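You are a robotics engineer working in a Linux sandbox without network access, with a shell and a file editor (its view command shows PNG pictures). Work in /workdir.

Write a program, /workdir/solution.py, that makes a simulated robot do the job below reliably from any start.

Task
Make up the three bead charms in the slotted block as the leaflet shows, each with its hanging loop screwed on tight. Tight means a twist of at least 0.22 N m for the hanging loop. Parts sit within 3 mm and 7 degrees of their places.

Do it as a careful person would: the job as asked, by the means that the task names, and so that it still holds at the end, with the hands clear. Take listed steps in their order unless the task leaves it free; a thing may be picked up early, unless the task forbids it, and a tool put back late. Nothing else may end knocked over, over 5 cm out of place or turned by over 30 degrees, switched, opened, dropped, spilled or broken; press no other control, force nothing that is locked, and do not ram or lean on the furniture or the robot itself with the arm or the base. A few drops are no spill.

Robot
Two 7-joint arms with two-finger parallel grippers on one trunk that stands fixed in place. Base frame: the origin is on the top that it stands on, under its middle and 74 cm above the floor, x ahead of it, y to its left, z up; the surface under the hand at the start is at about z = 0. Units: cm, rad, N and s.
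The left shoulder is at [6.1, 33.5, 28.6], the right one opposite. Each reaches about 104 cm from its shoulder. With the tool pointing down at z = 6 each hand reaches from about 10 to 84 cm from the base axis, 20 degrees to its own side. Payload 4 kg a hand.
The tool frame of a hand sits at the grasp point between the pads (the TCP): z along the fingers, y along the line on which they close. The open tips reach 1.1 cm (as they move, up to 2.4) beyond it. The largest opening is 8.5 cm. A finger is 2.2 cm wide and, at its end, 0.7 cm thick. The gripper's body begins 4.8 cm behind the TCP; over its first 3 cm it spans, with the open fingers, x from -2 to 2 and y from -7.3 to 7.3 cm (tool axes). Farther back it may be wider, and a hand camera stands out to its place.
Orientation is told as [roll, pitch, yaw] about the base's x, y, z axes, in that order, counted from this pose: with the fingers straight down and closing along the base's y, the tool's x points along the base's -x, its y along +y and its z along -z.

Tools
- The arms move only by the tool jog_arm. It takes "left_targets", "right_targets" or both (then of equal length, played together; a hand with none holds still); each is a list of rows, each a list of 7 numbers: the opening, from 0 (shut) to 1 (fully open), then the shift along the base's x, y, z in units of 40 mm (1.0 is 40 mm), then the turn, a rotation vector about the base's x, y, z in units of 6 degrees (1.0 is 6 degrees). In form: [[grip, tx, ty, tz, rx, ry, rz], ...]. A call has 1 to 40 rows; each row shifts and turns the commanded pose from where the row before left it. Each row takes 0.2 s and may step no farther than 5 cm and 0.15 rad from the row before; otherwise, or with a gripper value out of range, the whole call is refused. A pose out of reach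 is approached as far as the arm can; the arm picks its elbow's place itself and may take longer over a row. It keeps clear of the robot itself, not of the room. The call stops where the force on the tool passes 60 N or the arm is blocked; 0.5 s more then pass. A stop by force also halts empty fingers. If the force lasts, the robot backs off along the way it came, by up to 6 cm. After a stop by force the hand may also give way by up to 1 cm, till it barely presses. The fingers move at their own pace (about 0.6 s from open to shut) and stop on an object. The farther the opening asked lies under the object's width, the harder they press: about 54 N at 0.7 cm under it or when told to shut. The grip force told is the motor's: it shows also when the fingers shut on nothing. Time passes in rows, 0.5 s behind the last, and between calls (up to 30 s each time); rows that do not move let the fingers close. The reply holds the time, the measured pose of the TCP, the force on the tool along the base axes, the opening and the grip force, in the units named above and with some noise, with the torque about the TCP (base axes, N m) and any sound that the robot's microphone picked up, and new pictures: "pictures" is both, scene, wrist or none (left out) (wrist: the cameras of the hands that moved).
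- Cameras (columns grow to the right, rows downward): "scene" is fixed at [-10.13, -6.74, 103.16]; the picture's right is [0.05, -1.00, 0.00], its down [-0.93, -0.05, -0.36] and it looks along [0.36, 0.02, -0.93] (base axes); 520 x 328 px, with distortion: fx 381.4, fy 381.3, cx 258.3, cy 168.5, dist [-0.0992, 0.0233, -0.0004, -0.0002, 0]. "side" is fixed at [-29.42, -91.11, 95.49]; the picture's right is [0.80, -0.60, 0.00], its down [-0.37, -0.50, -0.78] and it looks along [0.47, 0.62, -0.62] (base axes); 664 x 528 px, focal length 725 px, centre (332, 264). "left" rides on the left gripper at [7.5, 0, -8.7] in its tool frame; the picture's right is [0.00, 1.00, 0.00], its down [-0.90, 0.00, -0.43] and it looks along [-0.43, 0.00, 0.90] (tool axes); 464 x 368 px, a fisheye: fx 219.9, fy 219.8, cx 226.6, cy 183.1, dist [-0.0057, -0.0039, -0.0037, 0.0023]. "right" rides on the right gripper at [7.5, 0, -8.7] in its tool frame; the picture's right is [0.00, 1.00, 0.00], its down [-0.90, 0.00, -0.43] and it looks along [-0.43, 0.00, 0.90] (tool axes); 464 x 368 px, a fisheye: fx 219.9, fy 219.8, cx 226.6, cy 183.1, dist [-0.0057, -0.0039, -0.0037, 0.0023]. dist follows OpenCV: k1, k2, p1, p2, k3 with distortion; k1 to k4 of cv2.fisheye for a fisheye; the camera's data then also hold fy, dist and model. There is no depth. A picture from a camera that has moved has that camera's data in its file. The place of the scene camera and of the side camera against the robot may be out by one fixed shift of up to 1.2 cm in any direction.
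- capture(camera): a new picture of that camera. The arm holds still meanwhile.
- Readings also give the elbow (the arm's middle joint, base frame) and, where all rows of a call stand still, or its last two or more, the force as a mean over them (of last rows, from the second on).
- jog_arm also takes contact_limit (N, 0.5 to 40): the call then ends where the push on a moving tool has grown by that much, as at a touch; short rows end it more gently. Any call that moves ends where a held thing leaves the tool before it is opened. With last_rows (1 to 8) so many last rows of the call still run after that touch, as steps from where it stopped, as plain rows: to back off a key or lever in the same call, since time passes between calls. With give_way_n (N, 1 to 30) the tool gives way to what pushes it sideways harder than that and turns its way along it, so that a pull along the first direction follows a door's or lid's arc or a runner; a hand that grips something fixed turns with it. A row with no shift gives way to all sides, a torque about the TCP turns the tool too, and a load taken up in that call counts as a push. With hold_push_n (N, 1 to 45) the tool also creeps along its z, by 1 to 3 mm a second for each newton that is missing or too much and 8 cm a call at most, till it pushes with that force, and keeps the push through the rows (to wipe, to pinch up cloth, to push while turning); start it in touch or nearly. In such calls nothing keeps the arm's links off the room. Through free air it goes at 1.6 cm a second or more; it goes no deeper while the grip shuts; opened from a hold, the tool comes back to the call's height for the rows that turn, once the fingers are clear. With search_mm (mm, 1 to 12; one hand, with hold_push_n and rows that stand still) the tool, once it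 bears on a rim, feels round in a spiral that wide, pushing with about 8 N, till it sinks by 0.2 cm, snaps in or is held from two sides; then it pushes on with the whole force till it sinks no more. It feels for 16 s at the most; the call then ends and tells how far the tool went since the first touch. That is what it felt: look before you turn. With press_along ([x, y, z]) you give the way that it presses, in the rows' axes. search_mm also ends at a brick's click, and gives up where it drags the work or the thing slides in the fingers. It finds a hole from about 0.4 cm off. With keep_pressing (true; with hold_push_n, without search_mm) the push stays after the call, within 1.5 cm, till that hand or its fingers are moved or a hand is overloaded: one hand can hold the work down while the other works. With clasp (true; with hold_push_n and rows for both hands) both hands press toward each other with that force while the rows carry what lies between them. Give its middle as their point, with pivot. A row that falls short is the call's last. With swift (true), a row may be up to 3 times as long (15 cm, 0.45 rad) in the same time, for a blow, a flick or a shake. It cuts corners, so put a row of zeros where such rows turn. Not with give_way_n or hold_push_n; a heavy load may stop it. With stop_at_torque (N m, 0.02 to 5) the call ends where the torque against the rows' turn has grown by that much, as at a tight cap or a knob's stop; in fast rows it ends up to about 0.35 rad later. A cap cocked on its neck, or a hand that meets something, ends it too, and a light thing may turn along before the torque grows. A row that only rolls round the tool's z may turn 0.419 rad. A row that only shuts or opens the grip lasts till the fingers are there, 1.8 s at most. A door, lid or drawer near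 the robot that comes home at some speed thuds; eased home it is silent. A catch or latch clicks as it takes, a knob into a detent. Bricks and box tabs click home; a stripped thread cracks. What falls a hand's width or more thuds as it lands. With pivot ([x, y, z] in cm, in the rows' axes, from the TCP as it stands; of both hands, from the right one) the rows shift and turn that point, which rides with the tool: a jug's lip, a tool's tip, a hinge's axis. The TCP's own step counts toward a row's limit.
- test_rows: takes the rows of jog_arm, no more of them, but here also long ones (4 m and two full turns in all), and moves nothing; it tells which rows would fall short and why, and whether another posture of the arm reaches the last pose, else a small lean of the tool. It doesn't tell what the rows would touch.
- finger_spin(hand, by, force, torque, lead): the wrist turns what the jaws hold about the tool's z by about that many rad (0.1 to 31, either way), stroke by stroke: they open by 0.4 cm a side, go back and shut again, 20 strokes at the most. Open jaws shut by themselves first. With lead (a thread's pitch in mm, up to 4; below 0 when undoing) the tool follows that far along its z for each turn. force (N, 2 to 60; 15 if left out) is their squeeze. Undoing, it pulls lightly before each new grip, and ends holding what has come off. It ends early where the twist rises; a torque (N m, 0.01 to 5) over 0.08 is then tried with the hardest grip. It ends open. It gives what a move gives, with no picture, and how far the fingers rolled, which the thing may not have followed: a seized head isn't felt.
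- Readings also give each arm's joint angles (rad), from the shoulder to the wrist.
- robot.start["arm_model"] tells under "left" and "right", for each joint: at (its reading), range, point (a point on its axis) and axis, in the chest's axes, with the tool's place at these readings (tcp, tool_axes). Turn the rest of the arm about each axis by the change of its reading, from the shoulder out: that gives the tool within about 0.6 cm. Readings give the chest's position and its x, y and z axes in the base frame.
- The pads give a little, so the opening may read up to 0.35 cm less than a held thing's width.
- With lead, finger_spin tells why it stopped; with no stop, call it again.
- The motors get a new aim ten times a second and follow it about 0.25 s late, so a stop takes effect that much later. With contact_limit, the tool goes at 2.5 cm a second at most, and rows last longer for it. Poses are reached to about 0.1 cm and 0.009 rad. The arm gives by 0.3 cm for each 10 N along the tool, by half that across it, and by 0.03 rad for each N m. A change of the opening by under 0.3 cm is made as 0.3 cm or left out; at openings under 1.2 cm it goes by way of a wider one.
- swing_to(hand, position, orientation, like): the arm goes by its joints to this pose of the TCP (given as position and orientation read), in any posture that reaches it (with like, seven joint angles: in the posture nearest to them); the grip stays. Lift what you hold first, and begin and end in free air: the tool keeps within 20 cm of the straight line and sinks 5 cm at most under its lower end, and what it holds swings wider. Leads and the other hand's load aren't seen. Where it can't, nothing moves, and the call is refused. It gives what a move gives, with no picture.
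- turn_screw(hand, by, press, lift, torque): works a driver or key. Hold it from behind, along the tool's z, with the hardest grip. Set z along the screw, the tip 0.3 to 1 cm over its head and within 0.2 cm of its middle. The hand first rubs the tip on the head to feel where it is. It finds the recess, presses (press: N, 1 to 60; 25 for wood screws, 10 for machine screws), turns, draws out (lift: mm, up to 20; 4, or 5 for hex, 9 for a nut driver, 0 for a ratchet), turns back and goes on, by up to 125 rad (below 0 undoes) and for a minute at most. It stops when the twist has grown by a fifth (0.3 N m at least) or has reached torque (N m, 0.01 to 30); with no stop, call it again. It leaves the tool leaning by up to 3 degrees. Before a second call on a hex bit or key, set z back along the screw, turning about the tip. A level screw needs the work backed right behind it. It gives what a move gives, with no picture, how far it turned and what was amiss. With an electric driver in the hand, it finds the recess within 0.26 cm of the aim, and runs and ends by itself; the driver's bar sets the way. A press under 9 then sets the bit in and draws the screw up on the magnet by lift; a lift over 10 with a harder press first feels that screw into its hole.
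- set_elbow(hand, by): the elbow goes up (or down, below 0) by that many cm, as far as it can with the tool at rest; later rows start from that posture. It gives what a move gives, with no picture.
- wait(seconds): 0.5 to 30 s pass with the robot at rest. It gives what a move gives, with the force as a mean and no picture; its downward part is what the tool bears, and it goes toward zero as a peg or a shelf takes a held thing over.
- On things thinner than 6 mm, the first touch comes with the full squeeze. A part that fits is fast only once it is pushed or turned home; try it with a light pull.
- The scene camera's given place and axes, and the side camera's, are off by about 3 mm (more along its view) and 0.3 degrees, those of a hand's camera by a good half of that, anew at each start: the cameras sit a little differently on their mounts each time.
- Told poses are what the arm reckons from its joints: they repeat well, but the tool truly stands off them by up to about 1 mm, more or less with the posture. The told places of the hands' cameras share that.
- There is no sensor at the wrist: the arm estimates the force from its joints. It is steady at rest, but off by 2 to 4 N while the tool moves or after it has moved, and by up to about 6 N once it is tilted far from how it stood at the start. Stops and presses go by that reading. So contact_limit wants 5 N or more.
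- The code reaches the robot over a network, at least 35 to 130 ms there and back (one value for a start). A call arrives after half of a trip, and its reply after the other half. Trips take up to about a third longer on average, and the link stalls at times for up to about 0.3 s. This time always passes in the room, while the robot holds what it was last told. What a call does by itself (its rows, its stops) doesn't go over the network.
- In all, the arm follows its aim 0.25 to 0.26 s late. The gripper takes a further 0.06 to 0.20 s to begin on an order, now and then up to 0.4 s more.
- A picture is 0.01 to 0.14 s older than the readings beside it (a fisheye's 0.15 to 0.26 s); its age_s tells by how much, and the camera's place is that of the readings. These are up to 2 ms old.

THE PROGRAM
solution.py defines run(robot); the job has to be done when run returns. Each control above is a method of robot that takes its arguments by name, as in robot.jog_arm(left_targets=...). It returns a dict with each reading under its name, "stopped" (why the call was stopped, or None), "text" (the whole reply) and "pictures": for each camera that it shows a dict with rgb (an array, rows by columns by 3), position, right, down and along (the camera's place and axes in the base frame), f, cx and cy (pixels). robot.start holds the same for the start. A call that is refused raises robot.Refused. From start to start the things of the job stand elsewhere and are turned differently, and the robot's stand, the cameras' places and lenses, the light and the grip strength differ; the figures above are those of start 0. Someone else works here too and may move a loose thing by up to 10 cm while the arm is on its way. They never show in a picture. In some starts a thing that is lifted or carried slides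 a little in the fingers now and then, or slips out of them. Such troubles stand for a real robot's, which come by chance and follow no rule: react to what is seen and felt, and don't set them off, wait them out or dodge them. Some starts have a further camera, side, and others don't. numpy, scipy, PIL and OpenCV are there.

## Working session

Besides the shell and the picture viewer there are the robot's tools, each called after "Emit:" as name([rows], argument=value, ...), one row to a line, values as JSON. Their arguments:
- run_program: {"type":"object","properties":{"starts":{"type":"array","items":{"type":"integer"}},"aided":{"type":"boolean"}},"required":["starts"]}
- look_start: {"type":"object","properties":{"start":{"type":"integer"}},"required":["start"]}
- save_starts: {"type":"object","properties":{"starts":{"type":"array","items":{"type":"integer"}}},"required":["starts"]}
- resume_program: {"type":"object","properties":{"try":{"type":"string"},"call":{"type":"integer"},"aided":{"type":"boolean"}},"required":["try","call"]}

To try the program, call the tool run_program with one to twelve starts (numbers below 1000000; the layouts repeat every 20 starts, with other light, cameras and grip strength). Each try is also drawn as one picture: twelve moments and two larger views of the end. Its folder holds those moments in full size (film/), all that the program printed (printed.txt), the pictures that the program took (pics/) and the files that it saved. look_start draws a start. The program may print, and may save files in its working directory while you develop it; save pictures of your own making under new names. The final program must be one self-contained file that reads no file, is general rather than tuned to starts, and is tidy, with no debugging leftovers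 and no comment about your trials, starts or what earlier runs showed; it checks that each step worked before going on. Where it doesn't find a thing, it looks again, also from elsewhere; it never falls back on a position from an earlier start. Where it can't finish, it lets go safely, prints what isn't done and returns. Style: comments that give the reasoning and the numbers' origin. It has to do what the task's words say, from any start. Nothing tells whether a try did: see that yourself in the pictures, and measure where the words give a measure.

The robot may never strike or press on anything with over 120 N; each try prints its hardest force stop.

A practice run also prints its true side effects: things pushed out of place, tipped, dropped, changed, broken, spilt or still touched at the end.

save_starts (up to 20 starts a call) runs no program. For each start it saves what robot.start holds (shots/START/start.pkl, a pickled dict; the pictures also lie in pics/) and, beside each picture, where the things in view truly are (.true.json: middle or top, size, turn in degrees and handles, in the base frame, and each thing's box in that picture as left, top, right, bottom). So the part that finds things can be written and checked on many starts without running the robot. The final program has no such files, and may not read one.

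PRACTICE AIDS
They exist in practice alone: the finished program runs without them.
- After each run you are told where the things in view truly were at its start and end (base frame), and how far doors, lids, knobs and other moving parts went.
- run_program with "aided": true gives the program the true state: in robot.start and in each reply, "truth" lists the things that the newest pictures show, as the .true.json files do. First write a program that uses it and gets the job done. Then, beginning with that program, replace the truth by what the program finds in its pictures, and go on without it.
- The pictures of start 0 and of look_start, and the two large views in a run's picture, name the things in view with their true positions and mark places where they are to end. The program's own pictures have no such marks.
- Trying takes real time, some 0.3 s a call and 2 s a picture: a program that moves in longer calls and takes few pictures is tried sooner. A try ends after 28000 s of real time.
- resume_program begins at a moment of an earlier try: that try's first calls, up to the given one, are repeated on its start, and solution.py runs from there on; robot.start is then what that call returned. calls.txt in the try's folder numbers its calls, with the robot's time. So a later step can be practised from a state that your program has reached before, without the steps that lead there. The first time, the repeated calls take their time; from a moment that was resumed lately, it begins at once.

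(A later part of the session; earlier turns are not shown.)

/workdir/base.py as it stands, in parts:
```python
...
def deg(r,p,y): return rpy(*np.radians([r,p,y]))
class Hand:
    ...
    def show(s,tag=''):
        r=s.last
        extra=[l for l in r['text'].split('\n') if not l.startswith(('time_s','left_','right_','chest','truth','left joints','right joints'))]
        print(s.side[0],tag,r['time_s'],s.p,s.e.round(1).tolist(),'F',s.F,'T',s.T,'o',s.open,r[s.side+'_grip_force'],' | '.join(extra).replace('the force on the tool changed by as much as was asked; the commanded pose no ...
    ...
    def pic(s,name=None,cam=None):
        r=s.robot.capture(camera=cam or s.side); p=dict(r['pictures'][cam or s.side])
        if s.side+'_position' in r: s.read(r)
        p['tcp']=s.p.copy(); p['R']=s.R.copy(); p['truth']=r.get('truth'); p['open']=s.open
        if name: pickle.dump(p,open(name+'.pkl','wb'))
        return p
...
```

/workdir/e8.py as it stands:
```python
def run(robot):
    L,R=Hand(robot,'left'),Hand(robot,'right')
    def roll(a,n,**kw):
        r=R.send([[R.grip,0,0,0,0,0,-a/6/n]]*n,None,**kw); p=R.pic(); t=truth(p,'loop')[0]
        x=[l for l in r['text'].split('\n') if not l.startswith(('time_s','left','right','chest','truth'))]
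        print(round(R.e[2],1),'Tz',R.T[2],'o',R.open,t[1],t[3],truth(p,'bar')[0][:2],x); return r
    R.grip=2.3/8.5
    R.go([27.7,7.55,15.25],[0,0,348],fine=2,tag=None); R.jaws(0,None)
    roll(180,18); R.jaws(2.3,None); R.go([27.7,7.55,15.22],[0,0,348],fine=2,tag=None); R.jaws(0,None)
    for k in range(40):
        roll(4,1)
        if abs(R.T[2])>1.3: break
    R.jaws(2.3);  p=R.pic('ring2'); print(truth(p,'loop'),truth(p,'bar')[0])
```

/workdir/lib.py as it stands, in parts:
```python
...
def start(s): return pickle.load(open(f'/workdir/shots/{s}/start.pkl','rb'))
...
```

Emit:
resume_program(try="010_start0", call=362, aided=true)

```text
start 0: the program ran to its end; ended at 628 s after 93 calls; force stops 0; side effects: none; picture: runs/011_start0/film.png
truly, at the start (base frame, cm): charm bar middle [32.0, 32.3, 2.2], turned -89.0 degrees; dark wooden bead middle [26.7, -22.6, 1.2], turned 160.0 degrees; confetti bead middle [21.2, -17.8, 1.8], turned -180.0 degrees; spacer disc middle [32.2, -27.4, 1.0], turned -160.0 degrees; confetti bead middle [21.2, -32.2, 1.8], turned -140.0 degrees; charm bar middle [32.0, 26.4, 2.2], turned -89.0 degrees; dark wooden bead middle [21.2, -27.4, 1.2], turned -150.0 degrees; confetti bead middle [32.2, -22.6, 1.8], turned -130.0 degrees; spacer disc middle [26.7, -17.8, 1.0], turned -110.0 degrees; confetti bead middle [26.7, -32.2, 1.8], turned -90.0 degrees; charm bar middle [32.1, 20.6, 2.2], turned -89.0 degrees; dark wooden bead middle [32.2, -32.2, 1.2], turned -100.0 degrees; confetti bead middle [26.7, -27.4, 1.8], turned -80.0 degrees; spacer disc middle [21.2, -22.6, 1.0], turned -60.0 degrees; confetti bead middle [32.2, -17.8, 1.8], turned -40.0 degrees; hanging loop middle [23.3, 32.1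, 1.9], turned -64.0 degrees
truly, at the end (base frame, cm): charm bar middle [27.7, 7.5, 6.3], turned -92.0 degrees; dark wooden bead middle [27.8, 1.0, 4.5], turned -153.0 degrees; confetti bead middle [27.7, 7.5, 6.4], turned -136.0 degrees; spacer disc middle [27.7, -5.5, 8.1], turned -110.0 degrees; confetti bead middle [24.0, -26.8, 1.8], turned -140.0 degrees; charm bar middle [27.7, 1.0, 6.3], turned -90.0 degrees; dark wooden bead middle [27.7, -5.6, 4.5], turned -97.0 degrees; confetti bead middle [36.5, 2.4, 1.3], turned -102.0 degrees; spacer disc middle [27.8, 1.0, 5.7], turned -66.0 degrees; confetti bead middle [26.7, -32.2, 1.8], turned -90.0 degrees; charm bar middle [27.7, -5.5, 6.3], turned -90.0 degrees; dark wooden bead middle [27.8, 7.4, 4.5], turned -57.0 degrees; confetti bead middle [27.7, -5.4, 6.4], turned -31.0 degrees; spacer disc middle [27.7, 7.5, 8.1], turned -13.0 degrees; confetti bead middle [27.7, -5.4, 9.8], turned 5.0 degrees; hanging loop middle [27.7, 7.5, 12.6], turned -172.0 degrees
], -93.0) []
315.9 Tz 0.18 o 0.39 -44.0 [11.2, 14.0] ([27.7, 7.5, 6.3], -93.0) []
312.2 Tz 0.09 o 0.39 -48.0 [11.2, 14.0] ([27.7, 7.5, 6.3], -93.0) []
308.1 Tz 0.31 o 0.39 -52.0 [11.2, 14.0] ([27.7, 7.5, 6.3], -93.0) []
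304.3 Tz 0.16 o 0.39 -56.0 [11.2, 14.0] ([27.7, 7.5, 6.3], -93.0) []
300.1 Tz 0.12 o 0.39 -60.0 [11.2, 14.0] ([27.7, 7.4, 6.3], -93.0) []
295.9 Tz -0.04 o 0.39 -64.0 [11.2, 14.0] ([27.7, 7.4, 6.3], -93.0) []
291.9 Tz 0.04 o 0.39 -68.0 [11.2, 14.0] ([27.7, 7.5, 6.3], -93.0) []
287.9 Tz 0.16 o 0.39 -72.0 [11.2, 14.0] ([27.7, 7.4, 6.3], -93.0) []
283.9 Tz 0.22 o 0.39 -76.0 [11.2, 14.0] ([27.7, 7.5, 6.3], -93.0) []
280.1 Tz 0.0 o 0.39 -80.0 [11.2, 14.0] ([27.7, 7.5, 6.3], -93.0) []
275.9 Tz 0.13 o 0.39 -84.0 [11.2, 14.0] ([27.7, 7.5, 6.3], -93.0) []
271.9 Tz 0.32 o 0.39 -88.0 [11.2, 14.0] ([27.7, 7.5, 6.3], -93.0) []
267.8 Tz 0.18 o 0.39 -92.0 [11.2, 14.0] ([27.7, 7.5, 6.3], -93.0) []
264.3 Tz 0.11 o 0.39 -96.0 [11.2, 14.0] ([27.7, 7.5, 6.3], -93.0) []
260.0 Tz 0.09 o 0.39 -100.0 [11.2, 14.0] ([27.7, 7.5, 6.3], -93.0) []
256.0 Tz -0.06 o 0.39 -104.0 [11.2, 14.0] ([27.7, 7.5, 6.3], -93.0) []
251.8 Tz 0.14 o 0.39 -108.0 [11.2, 14.0] ([27.7, 7.5, 6.3], -93.0) []
247.9 Tz 0.07 o 0.39 -112.0 [11.2, 14.0] ([27.7, 7.5, 6.3], -93.0) []
244.2 Tz 0.15 o 0.39 -116.0 [11.2, 14.0] ([27.7, 7.5, 6.3], -93.0) []
240.1 Tz 0.07 o 0.39 -120.0 [11.2, 14.0] ([27.7, 7.5, 6.3], -92.0) []
236.1 Tz 0.17 o 0.39 -124.0 [11.2, 14.0] ([27.7, 7.5, 6.3], -92.0) []
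232.2 Tz 0.25 o 0.39 -128.0 [11.2, 14.0] ([27.7, 7.5, 6.3], -92.0) []
227.9 Tz 0.13 o 0.39 -132.0 [11.2, 14.0] ([27.7, 7.5, 6.3], -92.0) []
223.9 Tz 0.05 o 0.39 -136.0 [11.2, 14.0] ([27.7, 7.5, 6.3], -92.0) []
219.9 Tz 0.14 o 0.39 -140.0 [11.2, 14.0] ([27.7, 7.5, 6.3], -92.0) []
215.9 Tz 0.11 o 0.39 -144.0 [11.2, 14.0] ([27.7, 7.5, 6.3], -93.0) []
211.9 Tz 0.14 o 0.39 -148.0 [11.2, 14.0] ([27.7, 7.5, 6.3], -92.0) []
208.1 Tz 0.11 o 0.39 -152.0 [11.2, 14.0] ([27.7, 7.5, 6.3], -92.0) []
204.0 Tz 0.2 o 0.39 -156.0 [11.2, 14.0] ([27.7, 7.5, 6.3], -92.0) []
200.1 Tz 0.07 o 0.39 -160.0 [11.2, 14.0] ([27.7, 7.5, 6.3], -92.0) []
196.2 Tz 0.15 o 0.39 -164.0 [11.2, 14.0] ([27.7, 7.5, 6.3], -92.0) []
192.0 Tz 0.2 o 0.39 -168.0 [11.2, 14.0] ([27.7, 7.5, 6.3], -92.0) []
188.0 Tz 0.28 o 0.39 -172.0 [11.2, 14.0] ([27.7, 7.5, 6.3], -92.0) []
r jaws 627.4 [27.73  7.52 15.2 ] [-0.3, -0.2, 188.1] F [ 0.9 -0.4 -1.1] T [0.08 0.13 0.14] o 2.26 0.2 
[([27.7, 7.5, 12.6], -172.0, 0, [11.2, 14.0])] ([27.7, 7.5, 6.3], -92.0, 0, [0.8, 11.8])
```

```bash
cd /workdir; cat runs/011_start0/printed.txt | cut -c1-150 | head -20
```

```text
167.8 Tz 0.24 o 0.39 -12.0 [11.3, 14.1] ([27.7, 7.6, 6.4], -93.0) []
344.0 Tz 0.26 o 0.39 -16.0 [11.3, 14.0] ([27.7, 7.5, 6.3], -93.0) []
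340.3 Tz 0.11 o 0.39 -20.0 [11.3, 14.0] ([27.7, 7.5, 6.3], -93.0) []
336.2 Tz 0.04 o 0.39 -24.0 [11.3, 14.0] ([27.7, 7.5, 6.3], -93.0) []
331.9 Tz 0.27 o 0.39 -28.0 [11.3, 14.0] ([27.7, 7.5, 6.3], -93.0) []
328.3 Tz 0.09 o 0.39 -32.0 [11.3, 14.0] ([27.7, 7.5, 6.3], -93.0) []
324.1 Tz -0.05 o 0.39 -36.0 [11.3, 14.0] ([27.7, 7.5, 6.3], -93.0) []
320.0 Tz 0.22 o 0.39 -40.0 [11.3, 14.0] ([27.7, 7.5, 6.3], -93.0) []
315.9 Tz 0.18 o 0.39 -44.0 [11.2, 14.0] ([27.7, 7.5, 6.3], -93.0) []
312.2 Tz 0.09 o 0.39 -48.0 [11.2, 14.0] ([27.7, 7.5, 6.3], -93.0) []
308.1 Tz 0.31 o 0.39 -52.0 [11.2, 14.0] ([27.7, 7.5, 6.3], -93.0) []
304.3 Tz 0.16 o 0.39 -56.0 [11.2, 14.0] ([27.7, 7.5, 6.3], -93.0) []
300.1 Tz 0.12 o 0.39 -60.0 [11.2, 14.0] ([27.7, 7.4, 6.3], -93.0) []
295.9 Tz -0.04 o 0.39 -64.0 [11.2, 14.0] ([27.7, 7.4, 6.3], -93.0) []
291.9 Tz 0.04 o 0.39 -68.0 [11.2, 14.0] ([27.7, 7.5, 6.3], -93.0) []
287.9 Tz 0.16 o 0.39 -72.0 [11.2, 14.0] ([27.7, 7.4, 6.3], -93.0) []
283.9 Tz 0.22 o 0.39 -76.0 [11.2, 14.0] ([27.7, 7.5, 6.3], -93.0) []
280.1 Tz 0.0 o 0.39 -80.0 [11.2, 14.0] ([27.7, 7.5, 6.3], -93.0) []
275.9 Tz 0.13 o 0.39 -84.0 [11.2, 14.0] ([27.7, 7.5, 6.3], -93.0) []
271.9 Tz 0.32 o 0.39 -88.0 [11.2, 14.0] ([27.7, 7.5, 6.3], -93.0) []
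```

```bash
cd /workdir; tail -1 runs/011_start0/calls.txt; sed -i 's/R.go(\[27.7,7.55,15.25\],\[0,0,348\]/R.go([27.7,7.55,15.2],[0,0,368]/; s/R.go(\[27.7,7.55,15.22\],\[0,0,348\]/R.go([27.7,7.55,15.18],[0,0,368]/; s/roll(180,18)/roll(180,18,stop_at_torque=.5)/; s/range(40)/range(36)/' e8.py; cat base.py e8.py > solution.py
```

```text
455 627.7 s capture
```

Emit:
resume_program(try="011_start0", call=455, aided=true)

```text
start 0: the program ran to its end; ended at 684 s after 85 calls; force stops 0; side effects: none; picture: runs/012_start0/film.png
truly, at the start (base frame, cm): charm bar middle [32.0, 32.3, 2.2], turned -89.0 degrees; dark wooden bead middle [26.7, -22.6, 1.2], turned 160.0 degrees; confetti bead middle [21.2, -17.8, 1.8], turned -180.0 degrees; spacer disc middle [32.2, -27.4, 1.0], turned -160.0 degrees; confetti bead middle [21.2, -32.2, 1.8], turned -140.0 degrees; charm bar middle [32.0, 26.4, 2.2], turned -89.0 degrees; dark wooden bead middle [21.2, -27.4, 1.2], turned -150.0 degrees; confetti bead middle [32.2, -22.6, 1.8], turned -130.0 degrees; spacer disc middle [26.7, -17.8, 1.0], turned -110.0 degrees; confetti bead middle [26.7, -32.2, 1.8], turned -90.0 degrees; charm bar middle [32.1, 20.6, 2.2], turned -89.0 degrees; dark wooden bead middle [32.2, -32.2, 1.2], turned -100.0 degrees; confetti bead middle [26.7, -27.4, 1.8], turned -80.0 degrees; spacer disc middle [21.2, -22.6, 1.0], turned -60.0 degrees; confetti bead middle [32.2, -17.8, 1.8], turned -40.0 degrees; hanging loop middle [23.3, 32.1, 1.9], turned -64.0 degrees
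truly, at the end (base frame, cm): charm bar middle [27.8, 7.5, 6.3], turned -92.0 degrees; dark wooden bead middle [27.8, 1.0, 4.5], turned -153.0 degrees; confetti bead middle [27.7, 7.5, 6.4], turned -136.0 degrees; confetti bead middle [24.0, -26.8, 1.8], turned -140.0 degrees; charm bar middle [27.7, 1.0, 6.3], turned -90.0 degrees; dark wooden bead middle [27.7, -5.6, 4.5], turned -97.0 degrees; confetti bead middle [36.5, 2.4, 1.3], turned -102.0 degrees; spacer disc middle [27.8, 1.0, 5.7], turned -66.0 degrees; confetti bead middle [26.7, -32.2, 1.8], turned -90.0 degrees; charm bar middle [27.7, -5.5, 6.3], turned -90.0 degrees; dark wooden bead middle [27.8, 7.4, 4.5], turned -57.0 degrees; confetti bead middle [27.7, -5.4, 6.4], turned -31.0 degrees; spacer disc middle [27.7, 7.5, 8.1], turned -13.0 degrees; confetti bead middle [27.7, -5.4, 9.8], turned 5.0 degrees; hanging loop middle [27.8, 7.4, 12.6], turned -47.0 degrees; hanging loop middle [23.4, 26.2, 1.9], turned -39.0 degrees
Tz 0.21 o 0.39 -8.0 [11.2, 13.9] ([27.7, 7.5, 6.3], -93.0) []
347.9 Tz 0.13 o 0.39 -12.0 [11.2, 13.9] ([27.7, 7.5, 6.3], -93.0) []
344.0 Tz 0.36 o 0.39 -16.0 [11.2, 13.9] ([27.7, 7.5, 6.3], -93.0) []
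339.9 Tz 0.15 o 0.39 -20.0 [11.2, 13.9] ([27.7, 7.5, 6.3], -93.0) []
335.8 Tz 0.26 o 0.39 -24.0 [11.2, 13.9] ([27.7, 7.5, 6.3], -93.0) []
332.2 Tz 0.5 o 0.39 -28.0 [11.2, 13.9] ([27.7, 7.5, 6.3], -93.0) []
328.2 Tz 0.28 o 0.39 -31.0 [11.2, 13.9] ([27.7, 7.5, 6.3], -93.0) []
324.1 Tz 0.24 o 0.39 -35.0 [11.2, 13.9] ([27.7, 7.5, 6.3], -93.0) []
320.1 Tz 0.35 o 0.39 -39.0 [11.2, 13.9] ([27.7, 7.5, 6.3], -93.0) []
316.4 Tz 0.39 o 0.39 -43.0 [11.2, 13.9] ([27.7, 7.5, 6.3], -93.0) []
312.3 Tz 0.21 o 0.39 -47.0 [11.2, 13.9] ([27.7, 7.5, 6.3], -94.0) []
308.4 Tz 0.57 o 0.43 -50.0 [11.2, 13.9] ([27.7, 7.5, 6.3], -94.0) []
304.9 Tz 0.56 o 0.47 -51.0 [11.2, 13.9] ([27.7, 7.5, 6.3], -95.0) []
301.3 Tz 0.86 o 0.55 -51.0 [11.2, 13.9] ([27.7, 7.5, 6.3], -95.0) []
296.9 Tz 0.95 o 0.62 -51.0 [11.2, 13.9] ([27.7, 7.5, 6.3], -95.0) []
293.1 Tz 0.89 o 0.7 -51.0 [11.2, 13.9] ([27.7, 7.5, 6.3], -95.0) []
289.1 Tz 0.9 o 0.82 -51.0 [11.2, 13.9] ([27.7, 7.5, 6.3], -95.0) []
285.3 Tz 0.89 o 0.9 -51.0 [11.2, 13.9] ([27.7, 7.5, 6.3], -95.0) []
281.2 Tz 0.77 o 0.97 -51.0 [11.2, 13.9] ([27.7, 7.5, 6.3], -95.0) []
277.2 Tz 0.69 o 1.01 -51.0 [11.2, 13.9] ([27.7, 7.5, 6.3], -95.0) []
273.1 Tz 0.89 o 1.09 -51.0 [11.2, 14.0] ([27.7, 7.5, 6.3], -95.0) []
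269.1 Tz 0.66 o 1.17 -51.0 [11.2, 14.0] ([27.7, 7.5, 6.3], -95.0) []
265.0 Tz 0.72 o 1.21 -51.0 [11.2, 14.0] ([27.7, 7.5, 6.3], -95.0) []
260.9 Tz 0.71 o 1.29 -51.0 [11.2, 14.0] ([27.7, 7.5, 6.3], -95.0) []
256.9 Tz 0.67 o 1.33 -51.0 [11.2, 14.0] ([27.7, 7.5, 6.4], -95.0) []
252.8 Tz 0.68 o 1.36 -51.0 [11.2, 14.0] ([27.7, 7.5, 6.4], -95.0) []
248.7 Tz 0.76 o 1.4 -51.0 [11.3, 14.0] ([27.7, 7.5, 6.4], -95.0) []
244.6 Tz 0.61 o 1.44 -50.0 [11.3, 14.1] ([27.7, 7.5, 6.4], -95.0) []
240.6 Tz 0.45 o 1.48 -50.0 [11.3, 14.1] ([27.7, 7.5, 6.4], -95.0) []
236.6 Tz 0.39 o 1.52 -50.0 [11.3, 14.1] ([27.7, 7.5, 6.4], -95.0) []
232.7 Tz 0.49 o 1.52 -50.0 [11.3, 14.1] ([27.7, 7.5, 6.5], -94.0) []
228.5 Tz 0.38 o 1.56 -50.0 [11.4, 14.1] ([27.7, 7.5, 6.5], -94.0) []
224.3 Tz 0.31 o 1.56 -50.0 [11.4, 14.1] ([27.7, 7.5, 6.5], -94.0) []
r jaws 683.7 [27.7   7.53 15.25] [-0.2, 0.1, 223.8] F [ 0.6  0.  -1.3] T [-0.02  0.07  0.08] o 2.3 0.1 
[([27.8, 7.4, 12.6], -47.0, 0, [11.2, 13.9]), ([23.4, 26.2, 1.9], -39.0, 0, [0.5, 3.3])] ([27.8, 7.5, 6.3], -92.0, 0, [0.8, 11.8])
```

```bash
cd /workdir; cat > c1.py <<'EOF'
import json
def run(robot):
    L,R=Hand(robot,'left'),Hand(robot,'right')
    t=robot.start['truth']; t=t['things'] if isinstance(t,dict) else t
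    bars=np.array([x['centre'] for x in t if 'bar' in x['name']]); sp=np.array([x['centre'] for x in t if 'spacer' in x['name']])
    B=np.array([sp[:,0].mean()+1,(bars[:,1].mean()+sp[:,1].mean())/2-.9,0])
    def go(H,p,e,**k):
        H.go(p,e,tag=None,**k)
        if np.abs(H.p-p).max()>.4: H.show('SHORT %s %s'%(p,e))
    def tilt(H,p):
        r=np.hypot(p[0]-6,p[1]-(33 if H is L else -33)); need=np.sqrt(max(0,25.5**2-(p[2]+29.5-28.6)**2))
        return -np.degrees(np.arcsin(max(0,(need-r)/31)))
    go(L,[35,L.p[1],28],L.e); go(R,[33,R.p[1],28],R.e)
    go(R,[32,-38,27],[0,0,R.e[2]]) if False else None
    go(L,[35,22,27],L.e) if L.p[1]<22 else None
    go(R,[33,-30,27],[0,0,180]); R.pic('Rs')
    go(L,[35,14,27],[0,0,180]); L.pic('Ls')
    for k,(y,z,pt) in enumerate([(180,9,0),(90,9,0),(0,9,0),(45,16,-20)]):
        go(L,B+[-1.5,0,z]-3.5*deg(0,0,y)[:,0],[0,pt,y]); L.pic(f'Lb{k}')
    c=bars.mean(0)
    go(L,[c[0],c[1],18],[0,0,0]) ; p=np.array([c[0]-1,c[1],15]); go(L,p,[0,-tilt(L,p),0]); L.pic('Lt')
    c=bars[np.argmin(bars[:,1])]; go(L,[c[0]+4,c[1],8],[0,45,0],grip=2.5/8.5); L.pic('Lbar')
    c=bars.mean(0); go(L,[c[0],c[1]-5,18],[0,0,0]); go(L,[c[0],c[1]-5,18],[0,0,180])
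    p=np.array([c[0]-8.7,c[1],8]); go(L,p,[0,tilt(L,p),180]); L.pic('Lloop')
    go(L,[35,35,22],[0,0,180])
    go(R,B+[0,0,22],[0,0,225])
    for k,(y,z,pt) in enumerate([(135,9,0),(225,9,0),(315,9,0),(225,16,-15)]):
        go(R,B+[-1.5,0,z]-3.5*deg(0,0,y)[:,0],[0,pt,y]); R.pic(f'Rb{k}')
    c=sp.mean(0)+[0,-2.4,0]
    p=np.array([c[0]-2,c[1],16]); go(R,p,[0,tilt(R,p),180]); R.pic('Rt')
    p=np.array([c[0]-2.7,c[1],8]); go(R,p,[0,tilt(R,p),180],grip=3/8.5); R.pic('Rp')
EOF
cat base.py c1.py > solution.py
```

```text
(no output)
```

Emit:
run_program(starts=[3,4,5,8], aided=true)

```text
start 3: the program ran to its end; ended at 60 s after 38 calls; force stops 0; side effects: none; picture: runs/013_start3/film.png
truly, at the start (base frame, cm): charm bar middle [39.4, 32.9, 2.2], turned -90.0 degrees; dark wooden bead middle [36.7, -22.6, 1.2], turned 160.0 degrees; confetti bead middle [31.2, -17.8, 1.8], turned -180.0 degrees; spacer disc middle [42.2, -27.4, 1.0], turned -160.0 degrees; confetti bead middle [30.9, -40.3, 1.3], turned 60.0 degrees; charm bar middle [39.4, 27.0, 2.2], turned -90.0 degrees; dark wooden bead middle [31.2, -27.4, 1.2], turned -150.0 degrees; confetti bead middle [42.2, -22.6, 1.8], turned -130.0 degrees; spacer disc middle [36.7, -17.8, 1.0], turned -110.0 degrees; confetti bead middle [36.7, -32.2, 1.8], turned -90.0 degrees; charm bar middle [39.4, 21.2, 2.2], turned -90.0 degrees; dark wooden bead middle [42.2, -32.2, 1.2], turned -100.0 degrees; confetti bead middle [36.7, -27.4, 1.8], turned -80.0 degrees; spacer disc middle [31.2, -22.6, 1.0], turned -60.0 degrees; confetti bead middle [42.2, -17.8, 1.8], turned -40.0 degrees; hanging loop middle [30.7, 32.8, 1.9], turned -65.0 degrees
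truly, at the end (base frame, cm): charm bar middle [39.4, 32.9, 2.2], turned -90.0 degrees; dark wooden bead middle [36.7, -22.6, 1.2], turned 160.0 degrees; confetti bead middle [31.2, -17.8, 1.8], turned -180.0 degrees; spacer disc middle [42.2, -27.4, 1.0], turned -160.0 degrees; confetti bead middle [30.9, -40.3, 1.3], turned 60.0 degrees; charm bar middle [39.4, 27.0, 2.2], turned -90.0 degrees; dark wooden bead middle [31.2, -27.4, 1.2], turned -150.0 degrees; confetti bead middle [42.2, -22.6, 1.8], turned -130.0 degrees; spacer disc middle [36.7, -17.8, 1.0], turned -110.0 degrees; confetti bead middle [36.7, -32.2, 1.8], turned -90.0 degrees; charm bar middle [39.4, 21.2, 2.2], turned -90.0 degrees; dark wooden bead middle [42.2, -32.2, 1.2], turned -100.0 degrees; confetti bead middle [36.7, -27.4, 1.8], turned -80.0 degrees; spacer disc middle [31.2, -22.6, 1.0], turned -60.0 degrees; confetti bead middle [42.2, -17.8, 1.8], turned -40.0 degrees; hanging loop middle [30.7, 32.8, 1.9], turned -65.0 degrees

start 4: the program ran to its end; ended at 60 s after 37 calls; force stops 0; side effects: none; picture: runs/013_start4/film.png
truly, at the start (base frame, cm): charm bar middle [29.7, 44.0, 2.2], turned -87.0 degrees; dark wooden bead middle [26.7, -12.6, 1.2], turned 160.0 degrees; confetti bead middle [21.2, -7.8, 1.8], turned -180.0 degrees; spacer disc middle [32.2, -17.4, 1.0], turned -160.0 degrees; confetti bead middle [22.3, -33.8, 1.3], turned 161.0 degrees; charm bar middle [30.1, 38.2, 2.2], turned -87.0 degrees; dark wooden bead middle [22.8, -16.7, 1.2], turned 169.0 degrees; confetti bead middle [32.2, -12.6, 1.8], turned -130.0 degrees; spacer disc middle [26.7, -7.8, 1.0], turned -110.0 degrees; confetti bead middle [26.7, -22.2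, 1.8], turned -90.0 degrees; charm bar middle [30.4, 32.4, 2.2], turned -87.0 degrees; dark wooden bead middle [32.2, -22.2, 1.2], turned -100.0 degrees; confetti bead middle [26.7, -17.4, 1.8], turned -80.0 degrees; spacer disc middle [21.2, -12.6, 1.0], turned -60.0 degrees; confetti bead middle [32.2, -7.8, 1.8], turned -40.0 degrees; hanging loop middle [21.1, 43.5, 1.9], turned -62.0 degrees
truly, at the end (base frame, cm): charm bar middle [29.7, 44.0, 2.2], turned -87.0 degrees; dark wooden bead middle [26.7, -12.6, 1.2], turned 160.0 degrees; confetti bead middle [21.2, -7.8, 1.8], turned -180.0 degrees; spacer disc middle [32.2, -17.4, 1.0], turned -160.0 degrees; confetti bead middle [22.3, -33.8, 1.3], turned 161.0 degrees; charm bar middle [30.1, 38.2, 2.2], turned -87.0 degrees; dark wooden bead middle [22.8, -16.7, 1.2], turned 169.0 degrees; confetti bead middle [32.2, -12.6, 1.8], turned -130.0 degrees; spacer disc middle [26.7, -7.8, 1.0], turned -110.0 degrees; confetti bead middle [26.7, -22.2, 1.8], turned -90.0 degrees; charm bar middle [30.4, 32.4, 2.2], turned -87.0 degrees; dark wooden bead middle [32.2, -22.2, 1.2], turned -100.0 degrees; confetti bead middle [26.7, -17.4, 1.8], turned -80.0 degrees; spacer disc middle [21.2, -12.6, 1.0], turned -60.0 degrees; confetti bead middle [32.2, -7.8, 1.8], turned -40.0 degrees; hanging loop middle [21.1, 43.5, 1.9], turned -62.0 degrees
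l SHORT [28.67487373 14.37487373 16.        ] [0, -20, 45] 24.2 [29.01 13.76 14.1 ] [-0.5, -14.7, 33.1] F [-1.   1.  -0.7] T [-0.15 -0.11 -0.18] o 8.53 0.1 left hand out of reach, approached as far as the arm can: row 7 (row 7: joint 1 at its end (1 is at the shoulder); short by 0.4 cm and 0.035 rad)

start 5: the program ran to its end; ended at 60 s after 38 calls; force stops 0; side effects: none; picture: runs/013_start5/film.png
truly, at the start (base frame, cm): charm bar middle [32.9, 32.8, 2.2], turned -99.0 degrees; dark wooden bead middle [27.1, -21.7, 1.2], turned 163.0 degrees; confetti bead middle [21.4, -17.2, 1.8], turned -177.0 degrees; spacer disc middle [32.8, -26.3, 1.0], turned -157.0 degrees; confetti bead middle [22.1, -31.6, 1.8], turned -137.0 degrees; charm bar middle [32.0, 27.1, 2.2], turned -99.0 degrees; dark wooden bead middle [21.0, -43.9, 0.7], turned 21.0 degrees; confetti bead middle [32.6, -21.5, 1.8], turned -127.0 degrees; spacer disc middle [26.9, -17.0, 1.0], turned -107.0 degrees; confetti bead middle [27.6, -31.3, 1.8], turned -87.0 degrees; charm bar middle [31.0, 21.3, 2.2], turned -99.0 degrees; dark wooden bead middle [33.1, -31.1, 1.2], turned -97.0 degrees; confetti bead middle [27.3, -26.5, 1.8], turned -77.0 degrees; spacer disc middle [21.6, -22.0, 1.0], turned -57.0 degrees; confetti bead middle [32.4, -16.7, 1.8], turned -37.0 degrees; hanging loop middle [24.4, 34.2, 1.9], turned -74.0 degrees
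truly, at the end (base frame, cm): charm bar middle [32.9, 32.8, 2.2], turned -99.0 degrees; dark wooden bead middle [27.1, -21.7, 1.2], turned 163.0 degrees; confetti bead middle [21.4, -17.2, 1.8], turned -177.0 degrees; spacer disc middle [32.8, -26.3, 1.0], turned -157.0 degrees; confetti bead middle [22.1, -31.6, 1.8], turned -137.0 degrees; charm bar middle [32.0, 27.1, 2.2], turned -99.0 degrees; dark wooden bead middle [21.0, -43.9, 0.7], turned 21.0 degrees; confetti bead middle [32.6, -21.5, 1.8], turned -127.0 degrees; spacer disc middle [26.9, -17.0, 1.0], turned -107.0 degrees; confetti bead middle [27.6, -31.3, 1.8], turned -87.0 degrees; charm bar middle [31.0, 21.3, 2.2], turned -99.0 degrees; dark wooden bead middle [33.1, -31.1, 1.2], turned -97.0 degrees; confetti bead middle [27.3, -26.5, 1.8], turned -77.0 degrees; spacer disc middle [21.6, -22.0, 1.0], turned -57.0 degrees; confetti bead middle [32.4, -16.7, 1.8], turned -37.0 degrees; hanging loop middle [24.4, 34.2, 1.9], turned -74.0 degrees

start 8: the program ran to its end; ended at 60 s after 37 calls; force stops 0; side effects: none; picture: runs/013_start8/film.png
truly, at the start (base frame, cm): charm bar middle [29.7, 40.6, 2.2], turned -91.0 degrees; dark wooden bead middle [27.6, -12.5, 1.2], turned 148.0 degrees; confetti bead middle [23.2, -6.6, 1.8], turned 168.0 degrees; spacer disc middle [31.9, -18.4, 1.0], turned -172.0 degrees; confetti bead middle [20.2, -20.7, 1.8], turned -152.0 degrees; charm bar middle [29.6, 34.8, 2.2], turned -91.0 degrees; dark wooden bead middle [21.2, -26.7, 0.7], turned 131.0 degrees; confetti bead middle [33.0, -13.7, 1.8], turned -142.0 degrees; spacer disc middle [28.6, -7.8, 1.0], turned -122.0 degrees; confetti bead middle [25.5, -21.9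, 1.8], turned -102.0 degrees; charm bar middle [29.5, 28.9, 2.2], turned -91.0 degrees; dark wooden bead middle [30.9, -23.0, 1.2], turned -112.0 degrees; confetti bead middle [26.6, -17.2, 1.8], turned -92.0 degrees; spacer disc middle [22.2, -11.3, 1.0], turned -72.0 degrees; confetti bead middle [34.0, -9.0, 1.8], turned -52.0 degrees; hanging loop middle [21.0, 40.7, 1.9], turned -66.0 degrees
truly, at the end (base frame, cm): charm bar middle [29.7, 40.6, 2.2], turned -91.0 degrees; dark wooden bead middle [27.6, -12.5, 1.2], turned 148.0 degrees; confetti bead middle [23.2, -6.6, 1.8], turned 168.0 degrees; spacer disc middle [31.9, -18.4, 1.0], turned -172.0 degrees; confetti bead middle [20.2, -20.7, 1.8], turned -152.0 degrees; charm bar middle [29.6, 34.8, 2.2], turned -91.0 degrees; dark wooden bead middle [21.2, -26.7, 0.7], turned 131.0 degrees; confetti bead middle [33.0, -13.7, 1.8], turned -142.0 degrees; spacer disc middle [28.6, -7.8, 1.0], turned -122.0 degrees; confetti bead middle [25.5, -21.9, 1.8], turned -102.0 degrees; charm bar middle [29.5, 28.9, 2.2], turned -91.0 degrees; dark wooden bead middle [30.9, -23.0, 1.2], turned -112.0 degrees; confetti bead middle [26.6, -17.2, 1.8], turned -92.0 degrees; spacer disc middle [22.2, -11.3, 1.0], turned -72.0 degrees; confetti bead middle [34.0, -9.0, 1.8], turned -52.0 degrees; hanging loop middle [21.0, 40.7, 1.9], turned -66.0 degrees
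```

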